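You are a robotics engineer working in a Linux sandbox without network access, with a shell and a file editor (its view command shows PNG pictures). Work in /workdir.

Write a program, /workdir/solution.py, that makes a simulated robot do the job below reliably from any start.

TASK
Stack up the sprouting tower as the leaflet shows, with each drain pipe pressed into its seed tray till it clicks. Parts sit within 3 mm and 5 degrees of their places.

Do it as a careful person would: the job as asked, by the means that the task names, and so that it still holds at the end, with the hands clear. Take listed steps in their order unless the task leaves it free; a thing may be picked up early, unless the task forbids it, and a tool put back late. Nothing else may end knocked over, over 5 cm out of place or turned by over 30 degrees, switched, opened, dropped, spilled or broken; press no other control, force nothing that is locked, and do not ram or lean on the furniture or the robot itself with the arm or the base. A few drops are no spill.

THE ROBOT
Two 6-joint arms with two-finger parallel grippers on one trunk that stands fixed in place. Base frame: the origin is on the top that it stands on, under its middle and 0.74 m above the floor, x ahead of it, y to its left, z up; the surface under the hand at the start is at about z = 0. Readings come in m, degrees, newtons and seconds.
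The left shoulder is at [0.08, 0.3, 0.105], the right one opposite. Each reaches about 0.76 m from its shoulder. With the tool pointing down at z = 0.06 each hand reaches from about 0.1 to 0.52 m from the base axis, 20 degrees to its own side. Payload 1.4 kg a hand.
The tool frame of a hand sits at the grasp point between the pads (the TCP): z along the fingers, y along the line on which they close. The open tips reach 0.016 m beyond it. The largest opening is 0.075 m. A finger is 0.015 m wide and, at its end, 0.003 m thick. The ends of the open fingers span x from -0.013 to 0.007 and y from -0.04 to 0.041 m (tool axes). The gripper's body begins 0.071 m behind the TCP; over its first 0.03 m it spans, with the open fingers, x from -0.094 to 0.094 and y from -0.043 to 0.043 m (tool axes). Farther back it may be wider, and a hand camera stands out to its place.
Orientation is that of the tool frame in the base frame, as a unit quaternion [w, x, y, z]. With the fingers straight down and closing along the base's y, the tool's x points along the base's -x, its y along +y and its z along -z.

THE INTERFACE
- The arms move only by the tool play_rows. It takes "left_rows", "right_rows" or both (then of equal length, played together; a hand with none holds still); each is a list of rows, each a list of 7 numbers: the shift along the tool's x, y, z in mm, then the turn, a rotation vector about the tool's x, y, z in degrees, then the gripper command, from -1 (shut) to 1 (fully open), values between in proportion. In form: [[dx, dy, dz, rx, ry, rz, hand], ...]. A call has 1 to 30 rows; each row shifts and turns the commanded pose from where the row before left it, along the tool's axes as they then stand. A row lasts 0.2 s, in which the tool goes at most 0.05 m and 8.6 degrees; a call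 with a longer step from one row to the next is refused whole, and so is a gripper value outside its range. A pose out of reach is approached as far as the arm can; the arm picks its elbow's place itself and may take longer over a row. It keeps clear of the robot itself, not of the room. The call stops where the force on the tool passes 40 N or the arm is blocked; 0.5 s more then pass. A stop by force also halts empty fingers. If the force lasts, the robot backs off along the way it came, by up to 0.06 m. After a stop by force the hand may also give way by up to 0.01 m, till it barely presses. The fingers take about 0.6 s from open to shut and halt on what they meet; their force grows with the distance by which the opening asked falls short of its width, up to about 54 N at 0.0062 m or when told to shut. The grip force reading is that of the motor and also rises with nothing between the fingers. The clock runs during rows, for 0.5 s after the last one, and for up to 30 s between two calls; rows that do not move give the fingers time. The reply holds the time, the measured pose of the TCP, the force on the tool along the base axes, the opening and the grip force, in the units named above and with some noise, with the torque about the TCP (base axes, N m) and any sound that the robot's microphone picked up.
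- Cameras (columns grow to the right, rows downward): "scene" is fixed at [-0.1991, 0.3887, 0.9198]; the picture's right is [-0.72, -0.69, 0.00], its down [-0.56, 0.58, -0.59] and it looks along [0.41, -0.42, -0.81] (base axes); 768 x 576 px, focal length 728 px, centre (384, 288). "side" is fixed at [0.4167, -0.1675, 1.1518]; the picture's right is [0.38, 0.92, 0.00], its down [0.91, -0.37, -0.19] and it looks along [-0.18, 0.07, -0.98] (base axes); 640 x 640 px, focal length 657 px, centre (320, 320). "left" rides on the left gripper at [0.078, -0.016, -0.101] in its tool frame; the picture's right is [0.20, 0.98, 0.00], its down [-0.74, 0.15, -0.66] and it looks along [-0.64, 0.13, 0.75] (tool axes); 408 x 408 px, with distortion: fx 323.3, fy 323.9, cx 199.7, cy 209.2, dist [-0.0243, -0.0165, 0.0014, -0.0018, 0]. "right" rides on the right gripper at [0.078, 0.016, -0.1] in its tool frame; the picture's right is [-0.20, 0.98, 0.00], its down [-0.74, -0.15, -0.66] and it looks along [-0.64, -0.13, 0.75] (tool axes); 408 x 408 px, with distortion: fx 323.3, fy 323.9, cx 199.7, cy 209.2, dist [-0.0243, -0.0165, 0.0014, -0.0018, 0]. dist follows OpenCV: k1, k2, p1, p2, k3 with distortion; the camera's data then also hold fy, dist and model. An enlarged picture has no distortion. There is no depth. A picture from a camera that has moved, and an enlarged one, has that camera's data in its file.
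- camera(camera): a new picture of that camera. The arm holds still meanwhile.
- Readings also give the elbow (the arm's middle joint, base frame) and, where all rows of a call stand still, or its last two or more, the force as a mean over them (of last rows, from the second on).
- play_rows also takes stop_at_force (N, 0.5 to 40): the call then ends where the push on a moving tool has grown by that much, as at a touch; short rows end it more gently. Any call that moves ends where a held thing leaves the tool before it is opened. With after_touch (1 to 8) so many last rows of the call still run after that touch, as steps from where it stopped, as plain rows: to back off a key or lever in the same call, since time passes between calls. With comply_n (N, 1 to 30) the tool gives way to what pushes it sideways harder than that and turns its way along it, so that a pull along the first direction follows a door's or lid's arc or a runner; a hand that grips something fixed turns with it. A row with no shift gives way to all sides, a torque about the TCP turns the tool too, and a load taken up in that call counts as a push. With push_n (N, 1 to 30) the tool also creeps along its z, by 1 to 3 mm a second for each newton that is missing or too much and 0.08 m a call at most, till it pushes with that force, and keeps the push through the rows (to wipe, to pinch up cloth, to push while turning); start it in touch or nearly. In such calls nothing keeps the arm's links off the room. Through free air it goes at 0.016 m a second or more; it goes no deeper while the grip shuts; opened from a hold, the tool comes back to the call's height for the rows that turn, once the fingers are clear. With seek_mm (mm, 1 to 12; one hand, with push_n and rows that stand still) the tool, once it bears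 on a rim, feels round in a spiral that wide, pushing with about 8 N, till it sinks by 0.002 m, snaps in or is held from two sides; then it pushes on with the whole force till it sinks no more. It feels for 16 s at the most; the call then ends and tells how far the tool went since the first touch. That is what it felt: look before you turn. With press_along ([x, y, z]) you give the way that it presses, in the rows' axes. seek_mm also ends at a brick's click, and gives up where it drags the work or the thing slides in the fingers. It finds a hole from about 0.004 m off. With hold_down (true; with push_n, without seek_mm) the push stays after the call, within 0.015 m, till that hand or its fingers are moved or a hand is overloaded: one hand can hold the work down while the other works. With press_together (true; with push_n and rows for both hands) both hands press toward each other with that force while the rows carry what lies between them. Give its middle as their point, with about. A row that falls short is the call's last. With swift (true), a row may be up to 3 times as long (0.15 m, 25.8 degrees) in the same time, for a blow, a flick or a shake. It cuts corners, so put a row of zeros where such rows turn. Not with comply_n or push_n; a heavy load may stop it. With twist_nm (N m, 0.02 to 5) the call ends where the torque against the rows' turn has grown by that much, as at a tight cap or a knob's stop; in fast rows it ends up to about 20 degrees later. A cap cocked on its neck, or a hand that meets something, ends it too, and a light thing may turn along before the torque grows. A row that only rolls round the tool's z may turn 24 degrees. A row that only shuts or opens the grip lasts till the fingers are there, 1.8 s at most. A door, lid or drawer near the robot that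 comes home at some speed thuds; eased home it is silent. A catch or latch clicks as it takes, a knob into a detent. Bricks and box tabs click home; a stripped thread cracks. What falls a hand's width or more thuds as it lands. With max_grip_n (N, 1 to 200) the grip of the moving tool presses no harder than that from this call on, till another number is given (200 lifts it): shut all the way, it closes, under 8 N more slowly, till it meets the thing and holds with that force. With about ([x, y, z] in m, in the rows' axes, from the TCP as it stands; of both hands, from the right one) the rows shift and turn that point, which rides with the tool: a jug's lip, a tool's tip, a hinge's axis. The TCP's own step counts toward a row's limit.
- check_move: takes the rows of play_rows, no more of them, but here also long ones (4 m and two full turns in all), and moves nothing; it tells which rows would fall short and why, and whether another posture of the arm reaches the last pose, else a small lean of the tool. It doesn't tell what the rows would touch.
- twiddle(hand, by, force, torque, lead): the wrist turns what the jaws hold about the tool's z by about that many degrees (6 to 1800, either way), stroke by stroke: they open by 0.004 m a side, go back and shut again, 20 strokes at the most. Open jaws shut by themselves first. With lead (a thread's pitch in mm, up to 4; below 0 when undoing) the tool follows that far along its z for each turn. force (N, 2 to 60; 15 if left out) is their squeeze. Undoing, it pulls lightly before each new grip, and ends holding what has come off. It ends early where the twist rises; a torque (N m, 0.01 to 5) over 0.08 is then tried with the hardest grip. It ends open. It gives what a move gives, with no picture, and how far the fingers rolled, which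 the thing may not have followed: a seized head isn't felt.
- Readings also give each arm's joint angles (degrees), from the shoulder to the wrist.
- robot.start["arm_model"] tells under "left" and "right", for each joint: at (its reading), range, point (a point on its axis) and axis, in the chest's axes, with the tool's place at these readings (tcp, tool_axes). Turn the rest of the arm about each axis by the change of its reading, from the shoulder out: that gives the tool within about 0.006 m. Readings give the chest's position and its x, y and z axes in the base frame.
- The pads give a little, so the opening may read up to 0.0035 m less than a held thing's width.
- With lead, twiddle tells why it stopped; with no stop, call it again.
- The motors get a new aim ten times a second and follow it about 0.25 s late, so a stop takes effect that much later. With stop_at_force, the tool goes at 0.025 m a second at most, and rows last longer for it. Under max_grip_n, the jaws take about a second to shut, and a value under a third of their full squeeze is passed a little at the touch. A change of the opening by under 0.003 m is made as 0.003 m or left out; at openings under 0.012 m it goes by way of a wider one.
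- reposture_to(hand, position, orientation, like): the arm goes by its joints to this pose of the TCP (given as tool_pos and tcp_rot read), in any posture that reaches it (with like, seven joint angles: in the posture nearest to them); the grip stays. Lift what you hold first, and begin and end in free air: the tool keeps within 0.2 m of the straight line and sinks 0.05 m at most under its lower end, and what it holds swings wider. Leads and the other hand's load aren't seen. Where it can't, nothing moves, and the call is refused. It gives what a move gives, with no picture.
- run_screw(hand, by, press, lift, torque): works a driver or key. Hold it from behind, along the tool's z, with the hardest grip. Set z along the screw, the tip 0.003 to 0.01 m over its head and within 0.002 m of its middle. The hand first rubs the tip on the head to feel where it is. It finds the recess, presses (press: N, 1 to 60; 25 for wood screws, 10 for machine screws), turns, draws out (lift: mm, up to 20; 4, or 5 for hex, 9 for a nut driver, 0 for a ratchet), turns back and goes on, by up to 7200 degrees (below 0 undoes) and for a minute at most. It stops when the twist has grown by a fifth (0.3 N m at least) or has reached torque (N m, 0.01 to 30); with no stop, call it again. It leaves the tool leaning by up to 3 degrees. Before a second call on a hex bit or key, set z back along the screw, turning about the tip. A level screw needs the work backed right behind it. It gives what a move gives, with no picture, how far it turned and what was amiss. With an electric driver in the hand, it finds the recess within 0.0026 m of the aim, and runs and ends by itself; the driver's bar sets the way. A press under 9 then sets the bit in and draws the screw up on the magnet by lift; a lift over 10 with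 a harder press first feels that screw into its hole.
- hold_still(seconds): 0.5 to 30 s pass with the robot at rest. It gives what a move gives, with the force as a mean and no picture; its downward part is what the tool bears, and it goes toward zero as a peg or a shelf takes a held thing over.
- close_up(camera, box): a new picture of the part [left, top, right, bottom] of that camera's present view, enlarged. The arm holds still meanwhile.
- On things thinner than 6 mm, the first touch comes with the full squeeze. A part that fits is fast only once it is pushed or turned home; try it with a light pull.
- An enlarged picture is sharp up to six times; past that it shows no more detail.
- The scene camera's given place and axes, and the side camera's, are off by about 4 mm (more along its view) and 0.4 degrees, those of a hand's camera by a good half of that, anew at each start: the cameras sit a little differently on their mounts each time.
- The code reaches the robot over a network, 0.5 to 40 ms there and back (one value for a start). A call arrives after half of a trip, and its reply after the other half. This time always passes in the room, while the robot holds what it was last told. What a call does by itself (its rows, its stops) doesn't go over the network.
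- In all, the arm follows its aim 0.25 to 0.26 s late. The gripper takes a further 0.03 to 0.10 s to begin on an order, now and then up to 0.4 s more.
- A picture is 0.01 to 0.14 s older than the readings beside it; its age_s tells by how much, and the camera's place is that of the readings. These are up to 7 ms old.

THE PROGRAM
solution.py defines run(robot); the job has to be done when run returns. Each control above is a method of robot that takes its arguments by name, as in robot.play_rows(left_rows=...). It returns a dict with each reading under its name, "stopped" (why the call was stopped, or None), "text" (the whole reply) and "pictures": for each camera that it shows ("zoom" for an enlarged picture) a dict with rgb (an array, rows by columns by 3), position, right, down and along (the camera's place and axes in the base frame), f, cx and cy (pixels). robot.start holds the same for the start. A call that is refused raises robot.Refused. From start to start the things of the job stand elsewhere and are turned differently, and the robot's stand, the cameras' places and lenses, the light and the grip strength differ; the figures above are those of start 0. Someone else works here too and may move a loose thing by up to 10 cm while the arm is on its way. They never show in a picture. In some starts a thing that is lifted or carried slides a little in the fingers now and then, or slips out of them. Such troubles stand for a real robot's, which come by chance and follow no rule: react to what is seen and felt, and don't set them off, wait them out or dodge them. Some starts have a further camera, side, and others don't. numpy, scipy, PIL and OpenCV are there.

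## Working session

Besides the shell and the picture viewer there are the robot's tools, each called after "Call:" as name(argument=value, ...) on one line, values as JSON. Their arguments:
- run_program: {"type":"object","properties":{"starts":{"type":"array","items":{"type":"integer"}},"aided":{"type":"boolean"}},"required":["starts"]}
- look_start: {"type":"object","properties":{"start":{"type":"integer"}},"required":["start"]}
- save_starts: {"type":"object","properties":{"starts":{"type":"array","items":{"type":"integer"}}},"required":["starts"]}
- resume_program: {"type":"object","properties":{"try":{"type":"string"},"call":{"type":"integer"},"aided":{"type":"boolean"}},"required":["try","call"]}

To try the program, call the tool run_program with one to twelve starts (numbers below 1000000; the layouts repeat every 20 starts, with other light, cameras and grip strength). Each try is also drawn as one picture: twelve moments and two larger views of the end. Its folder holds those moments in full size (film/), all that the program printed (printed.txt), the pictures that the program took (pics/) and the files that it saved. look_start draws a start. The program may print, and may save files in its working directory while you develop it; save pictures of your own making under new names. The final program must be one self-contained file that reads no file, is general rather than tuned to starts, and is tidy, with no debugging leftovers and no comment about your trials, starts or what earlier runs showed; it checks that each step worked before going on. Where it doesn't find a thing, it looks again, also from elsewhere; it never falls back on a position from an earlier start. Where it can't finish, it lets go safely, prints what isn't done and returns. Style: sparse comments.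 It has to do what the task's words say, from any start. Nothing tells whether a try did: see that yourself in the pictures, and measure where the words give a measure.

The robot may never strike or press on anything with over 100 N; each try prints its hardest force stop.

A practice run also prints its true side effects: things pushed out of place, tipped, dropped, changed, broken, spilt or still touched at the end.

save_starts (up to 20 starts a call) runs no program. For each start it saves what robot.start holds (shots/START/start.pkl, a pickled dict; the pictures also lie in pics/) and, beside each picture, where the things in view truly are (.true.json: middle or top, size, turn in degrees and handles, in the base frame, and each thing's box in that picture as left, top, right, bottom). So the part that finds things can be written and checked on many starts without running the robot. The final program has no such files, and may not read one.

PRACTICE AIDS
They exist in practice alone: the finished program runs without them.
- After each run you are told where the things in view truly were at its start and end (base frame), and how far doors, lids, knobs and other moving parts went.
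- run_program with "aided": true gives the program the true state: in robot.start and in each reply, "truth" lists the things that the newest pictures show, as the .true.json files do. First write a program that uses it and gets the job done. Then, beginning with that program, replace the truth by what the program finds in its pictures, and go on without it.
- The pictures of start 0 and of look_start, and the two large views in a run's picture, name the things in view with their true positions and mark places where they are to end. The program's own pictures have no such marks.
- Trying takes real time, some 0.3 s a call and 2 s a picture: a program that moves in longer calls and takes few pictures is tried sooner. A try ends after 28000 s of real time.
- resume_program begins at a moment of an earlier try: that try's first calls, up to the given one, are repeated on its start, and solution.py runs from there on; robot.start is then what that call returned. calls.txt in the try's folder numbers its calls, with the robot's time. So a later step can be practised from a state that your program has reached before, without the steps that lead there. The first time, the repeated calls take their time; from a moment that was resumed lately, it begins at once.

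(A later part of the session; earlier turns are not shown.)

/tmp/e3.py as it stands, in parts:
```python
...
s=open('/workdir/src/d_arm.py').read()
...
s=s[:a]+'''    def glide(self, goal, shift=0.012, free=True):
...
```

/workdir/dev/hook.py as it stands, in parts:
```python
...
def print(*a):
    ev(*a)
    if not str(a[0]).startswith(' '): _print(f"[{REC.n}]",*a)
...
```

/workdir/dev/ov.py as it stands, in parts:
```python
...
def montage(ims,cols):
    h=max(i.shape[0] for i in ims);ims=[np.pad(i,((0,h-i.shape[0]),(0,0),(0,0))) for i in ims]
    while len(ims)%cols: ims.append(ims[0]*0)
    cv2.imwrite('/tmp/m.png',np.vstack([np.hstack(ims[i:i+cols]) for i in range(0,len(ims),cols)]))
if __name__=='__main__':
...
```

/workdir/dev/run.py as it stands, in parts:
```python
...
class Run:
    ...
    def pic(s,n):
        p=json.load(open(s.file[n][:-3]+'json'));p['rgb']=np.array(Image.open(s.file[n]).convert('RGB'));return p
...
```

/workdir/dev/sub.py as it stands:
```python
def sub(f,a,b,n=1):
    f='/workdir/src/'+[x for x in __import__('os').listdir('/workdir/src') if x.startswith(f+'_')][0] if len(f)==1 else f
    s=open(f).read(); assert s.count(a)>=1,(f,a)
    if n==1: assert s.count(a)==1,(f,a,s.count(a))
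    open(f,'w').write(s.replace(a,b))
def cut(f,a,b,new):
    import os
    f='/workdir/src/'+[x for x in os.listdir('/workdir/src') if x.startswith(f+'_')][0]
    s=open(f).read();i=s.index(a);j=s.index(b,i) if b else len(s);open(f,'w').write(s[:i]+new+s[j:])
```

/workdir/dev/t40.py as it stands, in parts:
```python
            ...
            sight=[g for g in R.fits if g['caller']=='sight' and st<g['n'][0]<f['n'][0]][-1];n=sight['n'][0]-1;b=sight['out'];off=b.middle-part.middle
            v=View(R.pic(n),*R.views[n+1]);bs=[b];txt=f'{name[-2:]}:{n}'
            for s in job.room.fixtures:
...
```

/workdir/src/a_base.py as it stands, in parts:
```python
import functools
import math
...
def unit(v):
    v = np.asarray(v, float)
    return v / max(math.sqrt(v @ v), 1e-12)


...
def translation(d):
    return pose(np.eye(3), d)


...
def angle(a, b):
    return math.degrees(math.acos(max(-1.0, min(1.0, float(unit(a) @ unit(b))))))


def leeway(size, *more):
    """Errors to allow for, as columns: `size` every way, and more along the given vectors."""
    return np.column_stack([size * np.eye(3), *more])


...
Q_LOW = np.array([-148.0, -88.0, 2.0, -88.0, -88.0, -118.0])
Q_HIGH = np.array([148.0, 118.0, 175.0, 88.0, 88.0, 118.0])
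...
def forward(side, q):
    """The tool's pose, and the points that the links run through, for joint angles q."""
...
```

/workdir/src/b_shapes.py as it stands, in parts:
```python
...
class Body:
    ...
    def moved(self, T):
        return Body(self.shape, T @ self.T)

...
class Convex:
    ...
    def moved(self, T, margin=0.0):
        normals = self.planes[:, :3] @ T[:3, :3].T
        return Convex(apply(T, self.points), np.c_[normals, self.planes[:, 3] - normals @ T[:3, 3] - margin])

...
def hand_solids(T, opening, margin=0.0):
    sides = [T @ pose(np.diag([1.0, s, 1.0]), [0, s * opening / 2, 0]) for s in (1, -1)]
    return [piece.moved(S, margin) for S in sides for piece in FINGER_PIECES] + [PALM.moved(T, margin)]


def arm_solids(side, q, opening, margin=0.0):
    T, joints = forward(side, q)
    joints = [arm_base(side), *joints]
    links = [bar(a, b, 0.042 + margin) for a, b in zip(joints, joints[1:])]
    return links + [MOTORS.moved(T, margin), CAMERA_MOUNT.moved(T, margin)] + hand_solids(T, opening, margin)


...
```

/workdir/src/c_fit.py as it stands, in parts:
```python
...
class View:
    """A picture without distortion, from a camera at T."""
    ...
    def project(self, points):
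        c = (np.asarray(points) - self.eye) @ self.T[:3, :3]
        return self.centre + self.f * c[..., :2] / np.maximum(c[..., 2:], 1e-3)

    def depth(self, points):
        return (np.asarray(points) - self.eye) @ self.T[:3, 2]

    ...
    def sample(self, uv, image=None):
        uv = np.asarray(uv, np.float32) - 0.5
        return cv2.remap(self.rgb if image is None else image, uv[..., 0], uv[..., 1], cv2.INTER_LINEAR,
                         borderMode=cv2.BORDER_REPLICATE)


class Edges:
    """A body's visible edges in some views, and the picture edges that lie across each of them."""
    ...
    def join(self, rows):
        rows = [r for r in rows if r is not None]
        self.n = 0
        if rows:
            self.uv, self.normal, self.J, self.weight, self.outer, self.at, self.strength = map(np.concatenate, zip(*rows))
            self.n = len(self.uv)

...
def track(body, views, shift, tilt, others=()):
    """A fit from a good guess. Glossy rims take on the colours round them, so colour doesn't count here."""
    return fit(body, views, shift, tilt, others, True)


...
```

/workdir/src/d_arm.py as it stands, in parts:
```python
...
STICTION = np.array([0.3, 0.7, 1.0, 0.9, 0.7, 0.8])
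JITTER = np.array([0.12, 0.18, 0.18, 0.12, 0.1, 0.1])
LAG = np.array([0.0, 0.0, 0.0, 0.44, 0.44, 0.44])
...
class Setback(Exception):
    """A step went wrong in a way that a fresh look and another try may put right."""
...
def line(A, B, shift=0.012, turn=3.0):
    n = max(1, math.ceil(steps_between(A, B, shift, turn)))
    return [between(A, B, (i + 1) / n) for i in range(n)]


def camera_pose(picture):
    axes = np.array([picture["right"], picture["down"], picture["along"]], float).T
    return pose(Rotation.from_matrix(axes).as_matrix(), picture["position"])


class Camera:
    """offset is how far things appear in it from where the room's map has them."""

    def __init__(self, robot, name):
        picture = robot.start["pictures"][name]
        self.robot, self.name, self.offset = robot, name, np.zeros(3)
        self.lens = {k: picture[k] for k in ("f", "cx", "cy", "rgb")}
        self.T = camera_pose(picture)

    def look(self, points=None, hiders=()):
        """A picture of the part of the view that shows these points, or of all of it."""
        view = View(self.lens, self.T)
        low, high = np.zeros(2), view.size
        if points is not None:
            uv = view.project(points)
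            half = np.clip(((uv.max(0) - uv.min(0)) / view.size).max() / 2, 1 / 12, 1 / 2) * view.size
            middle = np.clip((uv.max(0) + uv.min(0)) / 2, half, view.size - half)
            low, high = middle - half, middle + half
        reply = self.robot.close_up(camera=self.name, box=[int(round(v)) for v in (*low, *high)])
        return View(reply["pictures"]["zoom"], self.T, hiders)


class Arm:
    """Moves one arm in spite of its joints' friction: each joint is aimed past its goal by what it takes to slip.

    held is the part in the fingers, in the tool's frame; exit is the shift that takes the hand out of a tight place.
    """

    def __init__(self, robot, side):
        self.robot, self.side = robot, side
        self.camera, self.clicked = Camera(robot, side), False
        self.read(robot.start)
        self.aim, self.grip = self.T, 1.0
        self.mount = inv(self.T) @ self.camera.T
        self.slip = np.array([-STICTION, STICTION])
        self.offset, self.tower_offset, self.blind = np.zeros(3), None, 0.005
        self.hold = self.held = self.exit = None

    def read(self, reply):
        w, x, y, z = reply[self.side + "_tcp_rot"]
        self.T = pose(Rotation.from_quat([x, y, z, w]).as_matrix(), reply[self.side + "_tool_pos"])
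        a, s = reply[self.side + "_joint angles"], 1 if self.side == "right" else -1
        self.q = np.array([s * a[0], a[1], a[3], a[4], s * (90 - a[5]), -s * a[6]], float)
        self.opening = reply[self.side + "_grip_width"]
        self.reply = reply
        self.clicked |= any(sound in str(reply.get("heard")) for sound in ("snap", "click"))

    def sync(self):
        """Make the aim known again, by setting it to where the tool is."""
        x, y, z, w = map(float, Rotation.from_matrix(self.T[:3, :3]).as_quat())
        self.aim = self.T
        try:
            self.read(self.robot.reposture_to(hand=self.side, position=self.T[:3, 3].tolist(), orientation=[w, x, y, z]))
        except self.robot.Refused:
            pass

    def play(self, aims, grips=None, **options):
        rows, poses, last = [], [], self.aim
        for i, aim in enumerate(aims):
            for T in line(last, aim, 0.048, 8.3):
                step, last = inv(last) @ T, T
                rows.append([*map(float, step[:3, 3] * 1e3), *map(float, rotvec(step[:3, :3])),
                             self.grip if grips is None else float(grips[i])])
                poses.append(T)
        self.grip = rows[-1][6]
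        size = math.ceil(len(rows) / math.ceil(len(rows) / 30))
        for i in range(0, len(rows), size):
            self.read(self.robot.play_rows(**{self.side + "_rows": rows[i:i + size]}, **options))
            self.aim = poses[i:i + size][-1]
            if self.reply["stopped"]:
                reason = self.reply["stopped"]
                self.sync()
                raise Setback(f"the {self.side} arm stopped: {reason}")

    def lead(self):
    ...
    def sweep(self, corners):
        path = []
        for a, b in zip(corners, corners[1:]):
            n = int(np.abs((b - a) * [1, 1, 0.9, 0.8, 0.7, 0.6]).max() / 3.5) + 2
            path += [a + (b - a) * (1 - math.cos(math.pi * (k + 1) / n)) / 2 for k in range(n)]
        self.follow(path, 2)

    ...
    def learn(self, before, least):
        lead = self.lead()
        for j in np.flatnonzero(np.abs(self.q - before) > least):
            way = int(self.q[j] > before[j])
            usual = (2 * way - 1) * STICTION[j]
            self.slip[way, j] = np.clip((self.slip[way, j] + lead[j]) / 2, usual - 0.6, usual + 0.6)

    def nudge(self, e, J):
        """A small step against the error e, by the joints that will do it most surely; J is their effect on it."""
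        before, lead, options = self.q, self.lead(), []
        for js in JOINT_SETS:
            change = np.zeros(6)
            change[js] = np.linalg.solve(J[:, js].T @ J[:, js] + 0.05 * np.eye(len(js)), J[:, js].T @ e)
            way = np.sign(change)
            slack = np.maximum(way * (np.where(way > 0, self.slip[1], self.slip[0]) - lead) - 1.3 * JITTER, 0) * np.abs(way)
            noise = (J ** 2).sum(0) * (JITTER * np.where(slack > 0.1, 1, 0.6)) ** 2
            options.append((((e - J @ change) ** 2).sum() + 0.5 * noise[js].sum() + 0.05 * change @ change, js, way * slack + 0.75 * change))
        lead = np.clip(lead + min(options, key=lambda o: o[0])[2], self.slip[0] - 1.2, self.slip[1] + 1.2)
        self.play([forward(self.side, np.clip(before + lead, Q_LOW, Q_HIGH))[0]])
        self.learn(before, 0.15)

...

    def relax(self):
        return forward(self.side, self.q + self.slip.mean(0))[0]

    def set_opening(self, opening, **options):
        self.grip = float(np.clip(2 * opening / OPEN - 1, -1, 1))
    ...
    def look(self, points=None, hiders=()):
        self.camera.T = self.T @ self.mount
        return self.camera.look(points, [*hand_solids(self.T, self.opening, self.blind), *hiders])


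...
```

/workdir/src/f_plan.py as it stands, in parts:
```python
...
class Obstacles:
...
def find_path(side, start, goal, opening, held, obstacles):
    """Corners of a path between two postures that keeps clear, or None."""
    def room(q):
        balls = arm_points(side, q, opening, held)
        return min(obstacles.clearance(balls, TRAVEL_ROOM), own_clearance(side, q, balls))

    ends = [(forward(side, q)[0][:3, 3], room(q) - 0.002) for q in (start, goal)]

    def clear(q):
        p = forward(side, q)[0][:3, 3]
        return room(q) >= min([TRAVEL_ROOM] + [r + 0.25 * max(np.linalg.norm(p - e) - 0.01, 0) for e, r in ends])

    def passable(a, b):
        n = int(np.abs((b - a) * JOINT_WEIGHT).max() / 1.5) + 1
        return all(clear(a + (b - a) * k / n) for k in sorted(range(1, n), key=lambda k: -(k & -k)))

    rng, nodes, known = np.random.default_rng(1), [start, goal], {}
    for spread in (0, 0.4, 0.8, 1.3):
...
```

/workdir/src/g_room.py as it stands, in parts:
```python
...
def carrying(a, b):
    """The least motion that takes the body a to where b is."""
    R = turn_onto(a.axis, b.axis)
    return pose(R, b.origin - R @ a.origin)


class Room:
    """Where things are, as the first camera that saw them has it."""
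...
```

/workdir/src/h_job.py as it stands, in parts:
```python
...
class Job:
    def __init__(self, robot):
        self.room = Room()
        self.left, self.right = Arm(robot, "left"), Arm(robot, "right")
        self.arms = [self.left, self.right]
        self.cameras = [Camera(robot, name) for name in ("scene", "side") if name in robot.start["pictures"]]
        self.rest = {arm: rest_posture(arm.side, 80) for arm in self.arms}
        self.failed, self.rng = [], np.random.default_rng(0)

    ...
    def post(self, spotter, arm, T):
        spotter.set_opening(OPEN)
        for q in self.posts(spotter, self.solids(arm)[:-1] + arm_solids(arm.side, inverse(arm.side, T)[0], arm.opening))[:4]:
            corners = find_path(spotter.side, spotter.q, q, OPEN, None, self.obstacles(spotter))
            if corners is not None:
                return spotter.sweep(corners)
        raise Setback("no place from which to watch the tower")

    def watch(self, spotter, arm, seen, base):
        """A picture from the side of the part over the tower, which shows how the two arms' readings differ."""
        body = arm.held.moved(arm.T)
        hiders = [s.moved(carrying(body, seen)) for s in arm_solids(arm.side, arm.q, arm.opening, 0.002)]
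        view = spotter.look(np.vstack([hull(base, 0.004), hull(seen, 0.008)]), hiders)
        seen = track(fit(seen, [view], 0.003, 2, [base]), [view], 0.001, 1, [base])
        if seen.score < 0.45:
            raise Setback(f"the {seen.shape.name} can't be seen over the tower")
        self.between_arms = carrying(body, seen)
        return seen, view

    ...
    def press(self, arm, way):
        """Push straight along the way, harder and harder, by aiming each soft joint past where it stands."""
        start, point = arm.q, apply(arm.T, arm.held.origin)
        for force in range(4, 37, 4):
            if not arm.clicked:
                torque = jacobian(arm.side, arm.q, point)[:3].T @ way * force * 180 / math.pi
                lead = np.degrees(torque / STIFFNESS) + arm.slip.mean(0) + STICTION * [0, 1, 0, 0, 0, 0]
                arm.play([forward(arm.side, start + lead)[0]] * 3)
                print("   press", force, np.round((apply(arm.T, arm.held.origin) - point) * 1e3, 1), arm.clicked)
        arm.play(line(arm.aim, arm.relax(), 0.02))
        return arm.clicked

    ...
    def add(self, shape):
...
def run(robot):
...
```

```bash
cd /workdir && cat build.sh ev.sh dev/sub.py dev/hook.py dev/run.py dev/world.py; cat dev/t39.py; ls runs | tail -20
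```

```text
cd /workdir; if [ "$1" = final ]; then cat src/*.py > solution.py; else cat src/*.py dev/hook.py > solution.py; fi; python3 -m py_compile solution.py
#!/bin/sh
# ev.sh RUN FROM TO [f]   events between two call numbers; f = with fits
awk -v a=$2 -v b=$3 '{n=substr($1,2)+0; if(n>=a&&n<=b)print}' /workdir/runs/$1/events.txt | if [ "$4" = f ]; then grep -v '> travel\|CHECKP\|back_off'; else grep -v '> travel\|  fit \|CHECKP\|back_off\|MAP'; fi | cut -c1-${W:-200}
def sub(f,a,b,n=1):
    f='/workdir/src/'+[x for x in __import__('os').listdir('/workdir/src') if x.startswith(f+'_')][0] if len(f)==1 else f
    s=open(f).read(); assert s.count(a)>=1,(f,a)
    if n==1: assert s.count(a)==1,(f,a,s.count(a))
    open(f,'w').write(s.replace(a,b))
def cut(f,a,b,new):
    import os
    f='/workdir/src/'+[x for x in os.listdir('/workdir/src') if x.startswith(f+'_')][0]
    s=open(f).read();i=s.index(a);j=s.index(b,i) if b else len(s);open(f,'w').write(s[:i]+new+s[j:])


# ======== development hooks
import pickle, time, os, io, sys, traceback
np.set_printoptions(precision=3,suppress=True,linewidth=170)
LOG=[]; EVENTS=open('events.txt','w') if __name__!='__main__' else sys.stdout
_print=print
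def ev(*a):
    _print(f"[{REC.n} {REC.t:.0f}s]",*a,file=EVENTS,flush=True)
def print(*a):
    ev(*a)
    if not str(a[0]).startswith(' '): _print(f"[{REC.n}]",*a)
KNOWN=[]
def watch_truth(truth):
    out=[]
    for t in truth:
        c=np.array(t.get('centre',[9,9,9]));same=[k for k in KNOWN if k[0]==t['name']]
        k=min(same,key=lambda k:np.linalg.norm(k[1]-c),default=None)
        if k is not None and np.linalg.norm(k[1]-c)<1e-5 and k[2]==t.get('tilt'): continue
        if k is not None and np.linalg.norm(k[1]-c)<0.004: KNOWN[:]=[x for x in KNOWN if x is not k]
        KNOWN.append((t['name'],c,t.get('tilt')))
        b=[k[1] for k in KNOWN if 'basin' in k[0]]
        if b and np.linalg.norm((c-b[-1])[:2])<0.012 and 'basin' not in t['name']: out.append(f"{t['name'].split()[-1]}({(c-b[-1])[0]*1e3:.0f},{(c-b[-1])[1]*1e3:.0f},{c[2]*1e3:.0f}/{t['tilt']})")
        elif REC.n>3 and c[2]<0.045: out.append(f"{t['name'].split()[-1]}@{c}/{t.get('tilt')}")
    if out: ev('    TRUE',*out)
class Rec:
    def __init__(s,robot): s._r=robot; s.start=robot.start; s.Refused=robot.Refused; s.n=0; s.t=0
    def __getattr__(s,name):
        f=getattr(s._r,name)
        def call(**k):
            s.n+=1
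            r=f(**k); s.t=r.get('time_s',s.t)
            if r.get('truth'): watch_truth(r['truth'])
            if name!='close_up':
                LOG.append(dict(n=s.n,call=name,args=k,r={a:b for a,b in r.items() if a!='pictures'}))
                for l in r['text'].split('\n'):
                    if 'sound' in l.lower() or 'hear' in l.lower(): ev('SOUND',l)
                if r.get('stopped'): ev('STOP',r['stopped'])
            return r
        return call
def overlay(view,b,others,plain):
    im=np.ascontiguousarray(view.rgb[:,:,::-1]).astype(np.uint8)
    e=Edges(b,[view],others,3,300,plain)
    if e.n:
        like=(e.strength*np.exp(-0.5*(e.at/0.8)**2)).max(1)
        for u,l in zip(e.uv,like): cv2.circle(im,(int(u[0]*16-8),int(u[1]*16-8)),14,(255,0,255) if l<0.3 else (255,255,0),-1,cv2.LINE_AA,4)
    cv2.putText(im,f"{view.n} {b.shape.name} {b.score:.2f} n{b.seen}",(4,14),0,0.5,(0,255,255),1)
    return im
_fit=fit; _vinit=View.__init__; PENDING={}
def vinit(s,*a,**k): _vinit(s,*a,**k); s.n=REC.n
View.__init__=vinit
def flush():
    for (n,name),(v,b,o,p) in PENDING.items(): cv2.imwrite(f'fit/{n:04d}_{name}.jpg',overlay(v,b,o,p))
    PENDING.clear()
VIEWS={};FITS=[]
def fit(guess,views,shift,tilt,others=(),plain=False,count=260):
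    b=_fit(guess,views,shift,tilt,others,plain,count)
    if PENDING and all(k[0]<views[0].n for k in PENDING): flush()
    if callable(others): others=others(b)
    f=sys._getframe(1);chain=[]
    while f and len(chain)<9: chain.append(f.f_code.co_name);f=f.f_back
    caller=[c for c in chain if c not in ('track','<genexpr>','<listcomp>','within','refind','likeliest')][0]
    if caller not in ('forget_moved','register'):
        many=caller=='identify' or 'refind' in chain or '<genexpr>' in chain
        for v in views:
            key=(v.n,b.shape.name)
            if key not in PENDING or not many or b.support>PENDING[key][1].support: PENDING[key]=(v,b,list(others),plain)
        if caller!='identify' and 'refind' not in chain:
            for v in views: VIEWS[v.n]=(v.T,v.hiders)
            FITS.append(dict(n=[v.n for v in views],caller=caller,guess=guess,shift=shift,tilt=tilt,others=list(others),plain=plain,out=b))
            ev(f"     fit {caller} {b.shape.name} {b.score:.2f} n{b.seen} d{b.doubt*1e3:.2f} moved {np.round((b.middle-guess.middle)*1e3,1)} {angle(b.axis,guess.axis):.1f}")
    return b
_refind=refind
def refind(body,view,others=(),bulk=None):
    b=_refind(body,view,others,bulk);VIEWS[view.n]=(view.T,view.hiders)
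    FITS.append(dict(n=[view.n],caller='refind',guess=body,others=list(others(b) if callable(others) else others),bulk=bulk and bulk.name,out=b))
    ev(f"     fit refind {b.shape.name} {b.score:.2f} n{b.seen} moved {np.round((b.middle-body.middle)*1e3,1)} {angle(b.axis,body.axis):.1f}")
    return b
_fit_stack=fit_stack
def fit_stack(bodies,views,others):
    B,sup=_fit_stack(bodies,views,others)
    for v in views: VIEWS[v.n]=(v.T,v.hiders)
    for b in B:
        b=Body(b.shape,b.T);b.score=sup/200
        FITS.append(dict(n=[v.n for v in views],caller='stack',guess=bodies[0],others=others(B[0])+[x for x in B if x.T is not b.T],out=b))
    return B,sup
def brief(x):
    if isinstance(x,Body): return f"{x.shape.name}@{np.round(x.middle,3)}/{angle(x.axis,UP):.0f},{bearing(x.axis):.0f}"
    if isinstance(x,Shape): return x.name
    if isinstance(x,Arm): return x.side
    if isinstance(x,Camera): return x.name
    if isinstance(x,Hold): return f"hold{HOLDS[x.body.shape].index(x)}"
    if isinstance(x,(list,tuple)): return '('+' '.join(brief(v) for v in x[:16])+')'
    if isinstance(x,np.ndarray): return str(np.round(x[:3,3],3) if x.shape==(4,4) else np.round(x,3))
    return str(x)[:20]
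def traced(cls,name,args=2):
    f=getattr(cls,name)
    def g(s,*a,**k):
        t=time.process_time(); ev('>',name,*[brief(x) for x in a[:args]]); r=f(s,*a,**k)
        if r is not None or time.process_time()-t>3: ev('<',name,brief(r),f'cpu {time.process_time()-t:.1f}')
        return r
    setattr(cls,name,g)
for _n in ('calibrate','survey','choose','sight','close_in','meeting','hand_over','place','back_off','travel','post','set_down'):
    if hasattr(Job,_n): traced(Job,_n)
SHAPES={s.name:s for s in (BASIN,TRAY,PIPE,MESH,BELL,LID,SOCKET,HUB,*STACKS)}
class P(pickle.Pickler):
    def persistent_id(s,o):
        if isinstance(o,Rec): return ('robot',)
        if isinstance(o,Shape): return ('shape',o.name)
        if isinstance(o,Hold): return ('hold',o.body.shape.name,HOLDS[o.body.shape].index(o))
        if isinstance(o,type) and o.__name__ in ('Job','Room','Arm','Camera','Body','Convex'): return ('class',o.__name__)
class U(pickle.Unpickler):
    def persistent_load(s,p):
        return REC if p[0]=='robot' else SHAPES[p[1]] if p[0]=='shape' else globals()[p[1]] if p[0]=='class' else HOLDS[SHAPES[p[1]]][p[2]]
def checkpoint(name):
    f=getattr(Job,name)
    def g(job,*a):
        if name=='add': ev('MAP',brief(job.room.loose),'TOWER',brief(job.room.tower[:1]),len(job.room.tower),'offsets',job.left.offset,job.right.offset)
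        for c in job.cameras+[x.camera for x in job.arms]: c.lens['rgb']=np.zeros(c.lens['rgb'].shape[:2]+(0,),np.uint8)
        P(open(f'state/{REC.n}.pkl','wb')).dump(job); ev('CHECKPOINT',name,REC.n); return f(job,*a)
    setattr(Job,name,g)
for _n in ('add','hand_over','place'): checkpoint(_n)
_run=run; _Job=Job
def run(robot):
    global REC,Job
    REC=Rec(robot); os.makedirs('fit',exist_ok=True); os.makedirs('state',exist_ok=True)
    if robot.start.get('time_s',0)>0:
        src,n=open('/workdir/resume.txt').read().split(); REC.n=int(n)
        job=U(open(f'/workdir/runs/{src}/state/{n}.pkl','rb')).load(); job.prepare=lambda:None; del STEPS[:len(job.room.tower)-1]
        class Job(_Job):
            def __new__(c,robot): return job
        _Job.prepare=lambda s:None; del job.prepare
    try: _run(REC)
    finally:
        flush(); P(open('fits.pkl','wb')).dump((VIEWS,FITS)); pickle.dump(LOG,open('log.pkl','wb')); _print('cpu',round(time.process_time()))
exec(open('/workdir/dev/load.py').read())
import json,re,sys
from PIL import Image
SHAPES={s.name:s for s in (BASIN,TRAY,PIPE,MESH,BELL,LID,SOCKET,HUB,*STACKS)}
class FakeRobot:
    Refused=RuntimeError
class U(pickle.Unpickler):
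    def persistent_load(s,p):
        return FakeRobot() if p[0]=='robot' else SHAPES[p[1]] if p[0]=='shape' else globals()[p[1]] if p[0]=='class' else HOLDS[SHAPES[p[1]]][p[2]]
class Run:
    def __init__(s,name):
        s.dir=glob.glob(f'/workdir/runs/{name}')[0]
        calls=[int(l.split()[0]) for l in open(s.dir+'/calls.txt') if 'close_up' in l]
        files=sorted(glob.glob(s.dir+'/pics/*_zoom.png'),key=lambda f:int(os.path.basename(f).split('_')[0]))
        s.file=dict(zip(calls[len(calls)-len(files):],files))
        s.log=pickle.load(open(s.dir+'/log.pkl','rb'))
        if os.path.exists(s.dir+'/fits.pkl'): s.views,s.fits=U(open(s.dir+'/fits.pkl','rb')).load()
    def state(s,n): return U(open(f'{s.dir}/state/{n}.pkl','rb')).load()
    def pic(s,n):
        p=json.load(open(s.file[n][:-3]+'json'));p['rgb']=np.array(Image.open(s.file[n]).convert('RGB'));return p
    def reply(s,n): return [e for e in s.log if e['n']<=n][-1]['r']
    def view(s,n):
        T,hiders=s.views[n];return View(s.pic(n),T,hiders)
    def hand_view(s,n,arm,blind=None):
        p=s.pic(n);arm.read(s.reply(n));arm.T=camera_pose(p)@inv(arm.given_mount)
        return View(p,arm.T@arm.mount,hand_solids(arm.T,arm.opening,arm.blind if blind is None else blind))
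def wire(view,solids,im,scale=2,col=(0,255,255)):
    for c in solids:
        uv=view.project(c.points[view.depth(c.points)>0.02])*scale
        if len(uv)>2: cv2.polylines(im,[cv2.convexHull(np.clip(uv,-9000,9000).astype(np.int32))],True,col,1,cv2.LINE_AA)
    return im
def bright(view,g=0.6):
    return cv2.resize((255*(view.rgb[:,:,::-1]/255)**g).astype(np.uint8),None,fx=2,fy=2,interpolation=cv2.INTER_CUBIC)
def joints(R,side,a,b):
    for e in R.log:
        if a<=e['n']<=b and (side+'_rows' in e['args'] or e['args'].get('hand')==side):
            r=e['r']; rows=np.array(e['args'].get(side+'_rows',[[0]*7]))
            print(e['n'],len(rows),np.round(rows[:,:6].sum(0),1),np.round(np.array(r[side+'_tool_pos'])*1e3,1),np.round(np.array(r[side+'_joint angles'])[[0,1,3,4,5,6]],1),r[side+'_ft_force'],r[side+'_grip_width'])
__name__='x'
exec(open('/workdir/dev/t12.py').read())
import pickle,time
class Fake:
    Refused=RuntimeError
    def __init__(s,k): s.start=pickle.load(open(f'/workdir/shots/{k}/start.pkl','rb'))
def world(k,bearings=None):
    job=Job(Fake(k));room=job.room;T=truth(k)
    for c in job.cameras: room.find_furniture(View(c.lens,c.T,job.arms_in(c)),c.offset)
    for t in T:
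        if 'board' in t['name']: room.plates[t['name'][-10:]]=(pose(rot(UP,t['yaw']+90),[*t['centre'][:2],0]),1)
    c=job.cameras[0];room.find_furniture(View(c.lens,c.T,job.arms_in(c)),c.offset)
    rng=np.random.default_rng(k)
    for t in T:
        s=NAMES.get(t['name'])
        if s:
            ax=rot(UP,rng.uniform(0,360))@rot([0,1,0],t['tilt'])@UP
            if not s.small:
                ax=UP
                if t['tilt']>2:
                    B=min([p[0] for n,p in room.plates.items() if 'board' in n],key=lambda B:np.linalg.norm(B[:2,3]-t['centre'][:2]))
                    d=np.array(t['centre'])-B[:3,3];d[2]=0;d=np.where(np.abs(d)>0.09,d,0)
                    if d.any(): ax=rot(np.cross(UP,d),t['tilt'])@UP
            room.enter(body_at(s,t['centre'],ax,s.middle[2]))
    for a in job.arms: a.q=job.rest[a];a.T=forward(a.side,a.q)[0]
    return job
def grow(job,n):
    job.room.tower=job.room.tower[:1]
    for i in range(n): job.room.tower.append(body_at(TRAY,job.base().at(seat_of(TRAY,job.base())[0])))
_t=truth;exec(open('/workdir/dev/run.py').read().split('\n',1)[1]);truth=_t
def mapped(k):
    src={0:'011_start20',1:'011_start21',6:'011_start26',7:'011_start27'}.get(k)
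    if src: f=sorted(glob.glob(f'/workdir/runs/{src}/state/*.pkl'),key=lambda f:int(os.path.basename(f)[:-4]))[0]
    else: f=glob.glob(f'/workdir/runs/01[23]_start{k}/state/0.pkl')[0]
    job=U(open(f,'rb')).load()
    for a in job.arms: a.q=job.rest[a];a.T=forward(a.side,a.q)[0];a.offset=np.zeros(3)
    return job
exec(open('/workdir/dev/world.py').read())
def feasible(job,part,holds):
    r=''
    for h in holds:
        for arm in job.arms:
            if job.picking(arm,part,h)[1] is not None: r+=f'{HOLDS[part.shape].index(h)}{arm.side[0]} '
        if r.count(' ')>3: break
    return r or '-- '
ims=[]
for k in range(int(sys.argv[1]),20,2):
    job=mapped(k);T=truth(k)
    for part in job.room.parts(PIPE)+job.room.parts(BELL):
        lying=abs(part.axis[2])<0.8
        t=min((t for t in T if NAMES.get(t['name']) is part.shape),key=lambda t:np.linalg.norm(t['centre']-part.middle))
        line_=[]
        for n in (0,1,3):
            grow(job,n)
            hs=[h for h in HOLDS[part.shape] if (60<angle(h.body.axis,UP)<135)==lying or not lying]
            line_.append(feasible(job,part,hs))
        if min(l.count(' ') for l in line_)<4 or abs(angle(part.axis,UP)-t['tilt'])>8: print(k,part.shape.name,np.round(part.middle,3),round(angle(part.axis,UP)),t['tilt'],round(bearing(part.axis)),'tower %.3f'%np.linalg.norm((part.middle-job.base().origin)[:2]),'|'.join(line_),flush=True)
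013_start14
013_start15
013_start16
013_start17
013_start18
013_start19
014_start20
014_start21
014_start24
014_start26
015_start20
015_start21
016_start20
016_start21
017_start20
017_start21
017_start24
017_start26
017_start28
017_start29
```

```bash
cd /workdir && cp -r src /tmp/src017 && cat > /tmp/e1.py <<'EOF'
import sys; sys.path.insert(0,'/workdir/dev')
from sub import *
cut('d','class Camera:','class Arm:','''class Link:
    """The line to the robot. An arm at rest creeps a little, so every reply is read for both arms."""

    def __init__(self, robot):
        self.robot, self.start, self.arms = robot, robot.start, []

    def call(self, control, **arguments):
        try:
            reply = getattr(self.robot, control)(**arguments)
        except self.robot.Refused as refusal:
            raise Setback(f"{control} was refused: {refusal}")
        for arm in self.arms:
            arm.read(reply)
        return reply


class Camera:
    """offset is how far things appear in it from where the room's map has them."""

    def __init__(self, link, name):
        picture = link.start["pictures"][name]
        self.link, self.name, self.offset = link, name, np.zeros(3)
        self.lens = {k: picture[k] for k in ("f", "cx", "cy", "rgb")}
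        self.T = camera_pose(picture)

    def picture(self, points):
        """A picture of the part of the view that shows these points, or of all of it."""
        view = View(self.lens, self.T)
        low, high = np.zeros(2), view.size
        if points is not None:
            uv = view.project(points)
            half = np.clip(((uv.max(0) - uv.min(0)) / view.size).max() / 2, 1 / 12, 1 / 2) * view.size
            middle = np.clip((uv.max(0) + uv.min(0)) / 2, half, view.size - half)
            low, high = middle - half, middle + half
        return self.link.call("close_up", camera=self.name, box=[int(round(v)) for v in (*low, *high)])["pictures"]["zoom"]

    def look(self, points=None, hiders=()):
        return View(self.picture(points), self.T, hiders)


''')
sub('d','''    def __init__(self, robot, side):
        self.robot, self.side = robot, side
        self.camera, self.clicked = Camera(robot, side), False
        self.read(robot.start)
''','''    def __init__(self, link, side):
        self.link, self.side = link, side
        self.camera, self.clicked = Camera(link, side), False
        self.read(link.start)
        link.arms.append(self)
''')
sub('d','''        self.reply = reply
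''','')
sub('d','''        try:
            self.read(self.robot.reposture_to(hand=self.side, position=self.T[:3, 3].tolist(), orientation=[w, x, y, z]))
        except self.robot.Refused:
            pass
''','''        with contextlib.suppress(Setback):
            self.link.call("reposture_to", hand=self.side, position=self.T[:3, 3].tolist(), orientation=[w, x, y, z])
''')
sub('a','import functools','import contextlib\nimport functools')
sub('d','''            self.read(self.robot.play_rows(**{self.side + "_rows": rows[i:i + size]}, **options))
            self.aim = poses[i:i + size][-1]
            if self.reply["stopped"]:
                reason = self.reply["stopped"]
                self.sync()
                raise Setback(f"the {self.side} arm stopped: {reason}")
''','''            reply = self.link.call("play_rows", **{self.side + "_rows": rows[i:i + size]}, **options)
            self.aim = poses[i:i + size][-1]
            if reply["stopped"] or "out of reach" in reply["text"]:
                self.sync()
                raise Setback(f"the {self.side} arm stopped: {reply['stopped'] or 'out of reach'}")
''')
sub('d','''        return self.camera.look(points, [*hand_solids(self.T, self.opening, self.blind), *hiders])
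''','''        picture = self.camera.picture(points)
        return View(picture, self.T @ self.mount, [*hand_solids(self.T, self.opening, self.blind), *hiders])
''')
sub('d','''JITTER =''','''SAG = np.array([0.0, 1.2, 2.0, 1.0, 0.0, 0.0])  # how much more it may take to raise a joint at long reach
JITTER =''')
sub('d','usual - 0.6, usual + 0.6)','usual - 0.6 - SAG[j] / 2, usual + 0.6)')
sub('d','self.slip[0] - 1.2, self.slip[1] + 1.2)','self.slip[0] - 1.2 - SAG, self.slip[1] + 1.2)')
sub('d','''    def relax(self):
        return forward(self.side, self.q + self.slip.mean(0))[0]
''','''    def relax(self):
        """Take the strain off the joints, so that they stay where they are."""
        self.play(line(self.aim, forward(self.side, np.clip(self.q + self.slip.mean(0), Q_LOW, Q_HIGH))[0], 0.02, 6.0))
''')
sub('h','        arm.play(line(arm.aim, arm.relax(), 0.02))\n','        arm.relax()\n')
sub('h','''        self.room = Room()
        self.left, self.right = Arm(robot, "left"), Arm(robot, "right")
        self.arms = [self.left, self.right]
        self.cameras = [Camera(robot, name) for name in ("scene", "side") if name in robot.start["pictures"]]
''','''        self.room, link = Room(), Link(robot)
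        self.left, self.right = self.arms = [Arm(link, "left"), Arm(link, "right")]
        self.cameras = [Camera(link, name) for name in ("scene", "side") if name in robot.start["pictures"]]
''')
sub('h','''                return spotter.sweep(corners)
''','''                spotter.sweep(corners)
                return spotter.relax()
''')
sub('h','''        body = arm.held.moved(arm.T)
        hiders = [s.moved(carrying(body, seen)) for s in arm_solids(arm.side, arm.q, arm.opening, 0.002)]
''','''        hiders = [s.moved(carrying(arm.held.moved(arm.T), seen)) for s in arm_solids(arm.side, arm.q, arm.opening, 0.002)]
''')
sub('h','self.between_arms = carrying(body, seen)','self.between_arms = carrying(arm.held.moved(arm.T), seen)')
sub('f','''    ends = [(forward(side, q)[0][:3, 3], room(q) - 0.002) for q in (start, goal)]
''','''    ends = [(forward(side, q)[0][:3, 3], room(q) - 0.002) for q in (start, goal)]
    if ends[1][1] < 0:
        return None
''')
sub('/workdir/dev/hook.py',"('Job','Room','Arm','Camera','Body','Convex')","('Job','Room','Arm','Camera','Body','Convex','Link')")
EOF
python3 /tmp/e1.py && sh build.sh && cat dev/load.py && head -c 1500 runs/017_start21/calls.txt && grep -n 'hand_over\|meeting' runs/01[67]*/events.txt | grep '> hand_over' | cut -c1-100
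```

```text
import glob
for _f in sorted(glob.glob('/workdir/src/[a-y]_*.py'))+['/workdir/dev/rec.py','/workdir/dev/draw.py','/workdir/dev/plot.py']: exec(compile(open(_f).read(),_f,'exec'))
1 0.1 s close_up
2 1.4 s reposture_to
3 5.0 s play_rows
4 5.0 s close_up
5 5.0 s close_up
6 8.9 s play_rows
7 9.0 s close_up
8 11.5 s play_rows
9 11.5 s close_up
10 17.2 s play_rows
11 17.3 s close_up
12 22.6 s play_rows
13 23.3 s reposture_to
14 26.9 s play_rows
15 26.9 s close_up
16 26.9 s close_up
17 30.8 s play_rows
18 30.8 s close_up
19 30.9 s close_up
20 33.4 s play_rows
21 33.4 s close_up
22 39.1 s play_rows
23 39.1 s close_up
24 44.5 s play_rows
25 44.5 s close_up
26 44.6 s close_up
27 44.7 s close_up
28 44.8 s close_up
29 45.4 s close_up
30 46.0 s close_up
31 46.5 s close_up
32 47.2 s close_up
33 47.7 s close_up
34 48.2 s close_up
35 48.7 s close_up
36 49.4 s close_up
37 50.0 s close_up
38 50.6 s close_up
39 51.4 s close_up
40 52.1 s close_up
41 52.7 s close_up
42 53.5 s close_up
43 54.1 s close_up
44 54.5 s close_up
45 56.2 s play_rows
46 60.6 s play_rows
47 64.9 s play_rows
48 64.9 s close_up
49 65.1 s close_up
50 66.4 s play_rows
51 68.1 s play_rows
52 68.2 s close_up
53 68.2 s close_up
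54 70.8 s play_rows
55 71.5 s play_rows
56 72.2 s play_rows
57 72.9 s play_rows
58 73.6 s play_rows
59 74.3 s play_rows
60 75.0 s play_rows
61 76.0 s play_rows
62 76.7 s play_rows
63 77.4 s play_rows
64 77.4 s close_up
65 79.1 s play_rows
66 79.8 s play_rows
67 80.5 s play_rows
68 81.3 s play_rows
69 82.0 s play_rows
70 82.7 s play_rows
71 83.4 s play_rows
72 84.1 s play_rows
73 84.8 s play_rows
74 85.5 s play_rows
75 85.5 s close_up
76 87.1 s play_rows
77 87.8 s play_rows
78 88.5 runs/017_start20/events.txt:118:[142 165s] > hand_over left
runs/017_start20/events.txt:499:[490 499s] > hand_over left
runs/017_start20/events.txt:868:[851 882s] > hand_over left
runs/017_start21/events.txt:447:[464 428s] > hand_over left
runs/017_start21/events.txt:872:[843 820s] > hand_over left
runs/017_start21/events.txt:885:[853 842s] > hand_over left
runs/017_start21/events.txt:1050:[1010 1003s] > hand_over left
runs/017_start24/events.txt:520:[469 453s] > hand_over left
runs/017_start24/events.txt:929:[863 851s] > hand_over left
runs/017_start26/events.txt:775:[691 699s] > hand_over right
runs/017_start26/events.txt:790:[701 717s] > hand_over right
runs/017_start26/events.txt:805:[709 726s] > hand_over right
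runs/017_start28/events.txt:233:[253 274s] > hand_over left
runs/017_start28/events.txt:246:[262 289s] > hand_over left
runs/017_start28/events.txt:259:[270 296s] > hand_over left
runs/017_start28/events.txt:274:[278 305s] > hand_over left
runs/017_start28/events.txt:289:[286 313s] > hand_over left
runs/017_start29/events.txt:580:[605 578s] > hand_over left
```

```bash
cd /workdir && cat >> src/c_fit.py <<'EOF'


def scan(view, body, span, count=6):
    """Fits of a body that may be off by `span` across the line of sight, from where the edges run most like its own."""
    image = cv2.GaussianBlur(view.rgb, (0, 0), 1.2)
    gx, gy = (cv2.Sobel(image, cv2.CV_32F, *d, scale=0.5) for d in ((1, 0), (0, 1)))
    field = np.dstack([(gx * gx - gy * gy).sum(2), (2 * gx * gy).sum(2)])
    field /= ((gx * gx + gy * gy).sum(2) + (0.1 * (image.mean(2) + 40)) ** 2)[..., None]
    ray, found = body.middle - view.eye, []
    field = cv2.GaussianBlur(field, (0, 0), 0.0005 * view.f / view.depth(body.middle))
    shifts = np.dstack(np.meshgrid(*[np.linspace(-span / 3, span / 3, 29)] * 2)).reshape(-1, 2)
    for x, y, farther in itertools.product((-1, 0, 1), (-1, 0, 1), (-0.1, 0, 0.1)):
        guess = body.moved(translation(view.T[:3, :2] @ [x, y] * span * 2 / 3 + ray * farther))
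        edges = Edges(guess, [view], (), 3, 160, True)
        if edges.n > 20:
            nx, ny = edges.normal.T
            seen = view.sample(edges.uv + shifts[:, None] * view.f / view.depth(guess.middle), field)
            score = (seen * np.c_[nx * nx - ny * ny, 2 * nx * ny]).sum(2) @ edges.weight / math.sqrt(edges.weight.sum())
            found += [(score[k], guess.moved(translation(view.T[:3, :2] @ shifts[k]))) for k in np.argsort(-score)[:40]]
    chosen = []
    for _, guess in sorted(found, key=lambda f: -f[0]):
        if len(chosen) < count and all(angle(guess.middle - view.eye, c.middle - view.eye) > 1.2 for c in chosen):
            chosen.append(guess)
    fits = [track(track(guess, [view], leeway(0.001, unit(ray) * 0.006), 5), [view], 0.001, 2) for guess in chosen]
    return sorted(fits, key=lambda b: -b.support)
EOF
sed -i 's/^import functools/import functools\nimport itertools/' src/a_base.py
cat > dev/t51.py <<'EOF'
exec(open('/workdir/dev/run.py').read())
import time
ims=[]
for name in sorted(glob.glob('/workdir/runs/017_start*')):
    R=Run(os.path.basename(name))
    if not hasattr(R,'fits'): continue
    done=set()
    for F in R.fits:
        if F['caller']=='hand_over' and F['n'][0] not in done:
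            n=F['n'][0];done.add(n)
            body=F['guess'];last=[G for G in R.fits if G['caller']=='hand_over' and G['n'][0]==n][-1]['out']
            T,hid=R.views[n];v=View(R.pic(n-1),T,hid[:9])
            t=time.time();fs=scan(v,body,0.036)
            print(os.path.basename(name),n,'old %.2f'%last.score,np.round((last.middle-body.middle)*1e3),'|',' '.join('%.2f/%d%s'%(f.score,f.support,np.round((f.middle-body.middle)*1e3).astype(int)) for f in fs[:3]),'%.1fs'%(time.time()-t))
            im=np.ascontiguousarray(v.rgb[:,:,::-1]).astype(np.uint8)
            e=Edges(fs[0],[v],(),3,200,True)
            if e.n:
                for u in e.uv: cv2.circle(im,(int(u[0]),int(u[1])),1,(255,0,255),-1)
            cv2.putText(im,f'{name[-2:]}:{n}',(4,30),0,1,(0,255,255),2)
            ims.append(cv2.resize(im,(260,260),interpolation=cv2.INTER_AREA))
while len(ims)%6: ims.append(ims[0]*0)
cv2.imwrite('/tmp/m.png',np.vstack([np.hstack(ims[i:i+6]) for i in range(0,len(ims),6)]))
EOF
python3 dev/t51.py
```

```text
017_start20 150 old 0.80 [-5.  0. -1.] | 0.72/64[-5  0  0] 0.41/16[  1 -13  -8] 0.40/15[  5 -35   1] 0.8s
017_start20 497 old 0.80 [-2.  1.  4.] | 0.79/78[-2  1  4] 0.32/3[-12   7  -4] 0.32/2[-13  25   8] 0.8s
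017_start20 859 old 0.79 [-7. -1.  4.] | 0.69/59[-7  0  4] 0.69/59[-7  0  4] 0.41/15[ 17 -31  -9] 0.8s
017_start21 472 old 0.88 [-11.   3.  -1.] | 0.78/72[-12   3  -1] 0.31/2[ 7 22 -6] 0.28/-4[ -3 -26  20] 0.7s
017_start21 851 old 0.21 [-3. -2. -5.] | 0.64/53[-8  4  7] 0.40/15[12  5 12] 0.36/10[-23 -21  25] 0.8s
017_start21 859 old 0.80 [-2. -0.  3.] | 0.71/62[-2  0  3] 0.71/61[-2  0  3] 0.41/18[-7 -4 10] 0.8s
017_start21 1017 old 0.88 [-10.   3.  -2.] | 0.82/72[-10   3  -2] 0.46/21[-23  -9  25] 0.45/20[-21  -9  10] 0.6s
017_start24 477 old 0.79 [7. 5. 3.] | 0.72/66[7 5 3] 0.45/20[ -3 -41  19] 0.41/14[ 13 -36  20] 0.8s
017_start24 870 old 0.78 [1. 6. 5.] | 0.70/62[1 6 5] 0.39/5[-16 -19  41] 0.33/1[-30 -46  -1] 0.6s
017_start26 699 old 0.32 [ 8. -0.  9.] | 0.68/63[ -1  12 -19] 0.41/18[ 17 -19   7] 0.39/14[18 12  3] 0.7s
017_start26 707 old 0.39 [-0.  9.  3.] | 0.70/66[  5   6 -26] 0.35/7[ 3 46 16] 0.34/6[ 19   7 -19] 0.7s
017_start26 715 old 0.28 [ 7.  6. 16.] | 0.71/67[ -1  13 -18] 0.41/18[29 17  0] 0.41/18[ 6 13 42] 0.8s
017_start28 260 old 0.24 [-4.  5. -5.] | 0.76/70[ 12  -2 -13] 0.36/9[-13 -18  -4] 0.33/5[-14  -8   7] 0.8s
017_start28 268 old 0.27 [ 0.  6. -6.] | 0.75/69[ 12  -1 -11] 0.34/7[-15 -24  22] 0.33/4[-22 -28   5] 0.9s
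017_start28 276 old 0.28 [ 11.   6. -13.] | 0.78/73[ 13  -5 -11] 0.40/14[24 13 -1] 0.34/6[-29   8  16] 0.8s
017_start28 284 old 0.26 [ 0.  5. -4.] | 0.78/75[14 -6 -6] 0.35/7[-15 -18  28] 0.34/5[-9 20 -7] 0.8s
017_start28 292 old 0.75 [-14. -28.   4.] | 0.79/80[-14 -29   4] 0.41/16[ 9  6 15] 0.37/11[-29  -7   4] 0.7s
017_start29 612 old 0.84 [ -1.  -2. -13.] | 0.70/64[ -1  -2 -14] 0.37/11[ 22 -19  11] 0.35/7[ 22 -11   7] 0.8s
```

```bash
cd /workdir && grep -h STOP runs/01[1-7]*/events.txt | sed 's/^\[[0-9]* [0-9]*s\]//' | sort | uniq -c | sort -rn | head; grep -l 'left the\|thud' runs/*/events.txt; W=150 ./ev.sh 017_start26 709 760; cat runs/017_start26/printed.txt | tail -5 | cut -c1-200
```

```text
      1  STOP stopped in row 8 (right hand): the force on the tool passed its limit at 40 N (the readings are from after the stop); the commanded pose is now the measured one
      1  STOP stopped in row 10 (right hand): the held thing left the tool; the commanded pose is now the measured one
runs/017_start26/events.txt
[709 726s] > hand_over right
[709 726s] > meeting right left
[709 726s] < meeting ([ 60.649 -31.479 157.991 -43.992   0.414   7.062] hold9 [-0.017  0.004  0.027]) cpu 0.2
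[715 734s] the pipe can't be seen in the other hand; trying again
[715 734s] Not done: the pipe
[719 753s]     TRUE pipe@[ 0.494 -0.512  0.018]/60
[719 753s] SOUND heard: thud, thud
[719 753s] STOP stopped in row 10 (right hand): the held thing left the tool; the commanded pose is now the measured one
[720 754s]     TRUE pipe@[ 0.508 -0.55   0.008]/99
    self.play(aims + aims[-1:] * rest)
    ~~~~~~~~~^^^^^^^^^^^^^^^^^^^^^^^^^
  File "solution.py", line 726, in play
    raise Setback(f"the {self.side} arm stopped: {reason}")
<run_path>.Setback: the right arm stopped: stopped in row 10 (right hand): the held thing left the tool; the commanded pose is now the measured one
```

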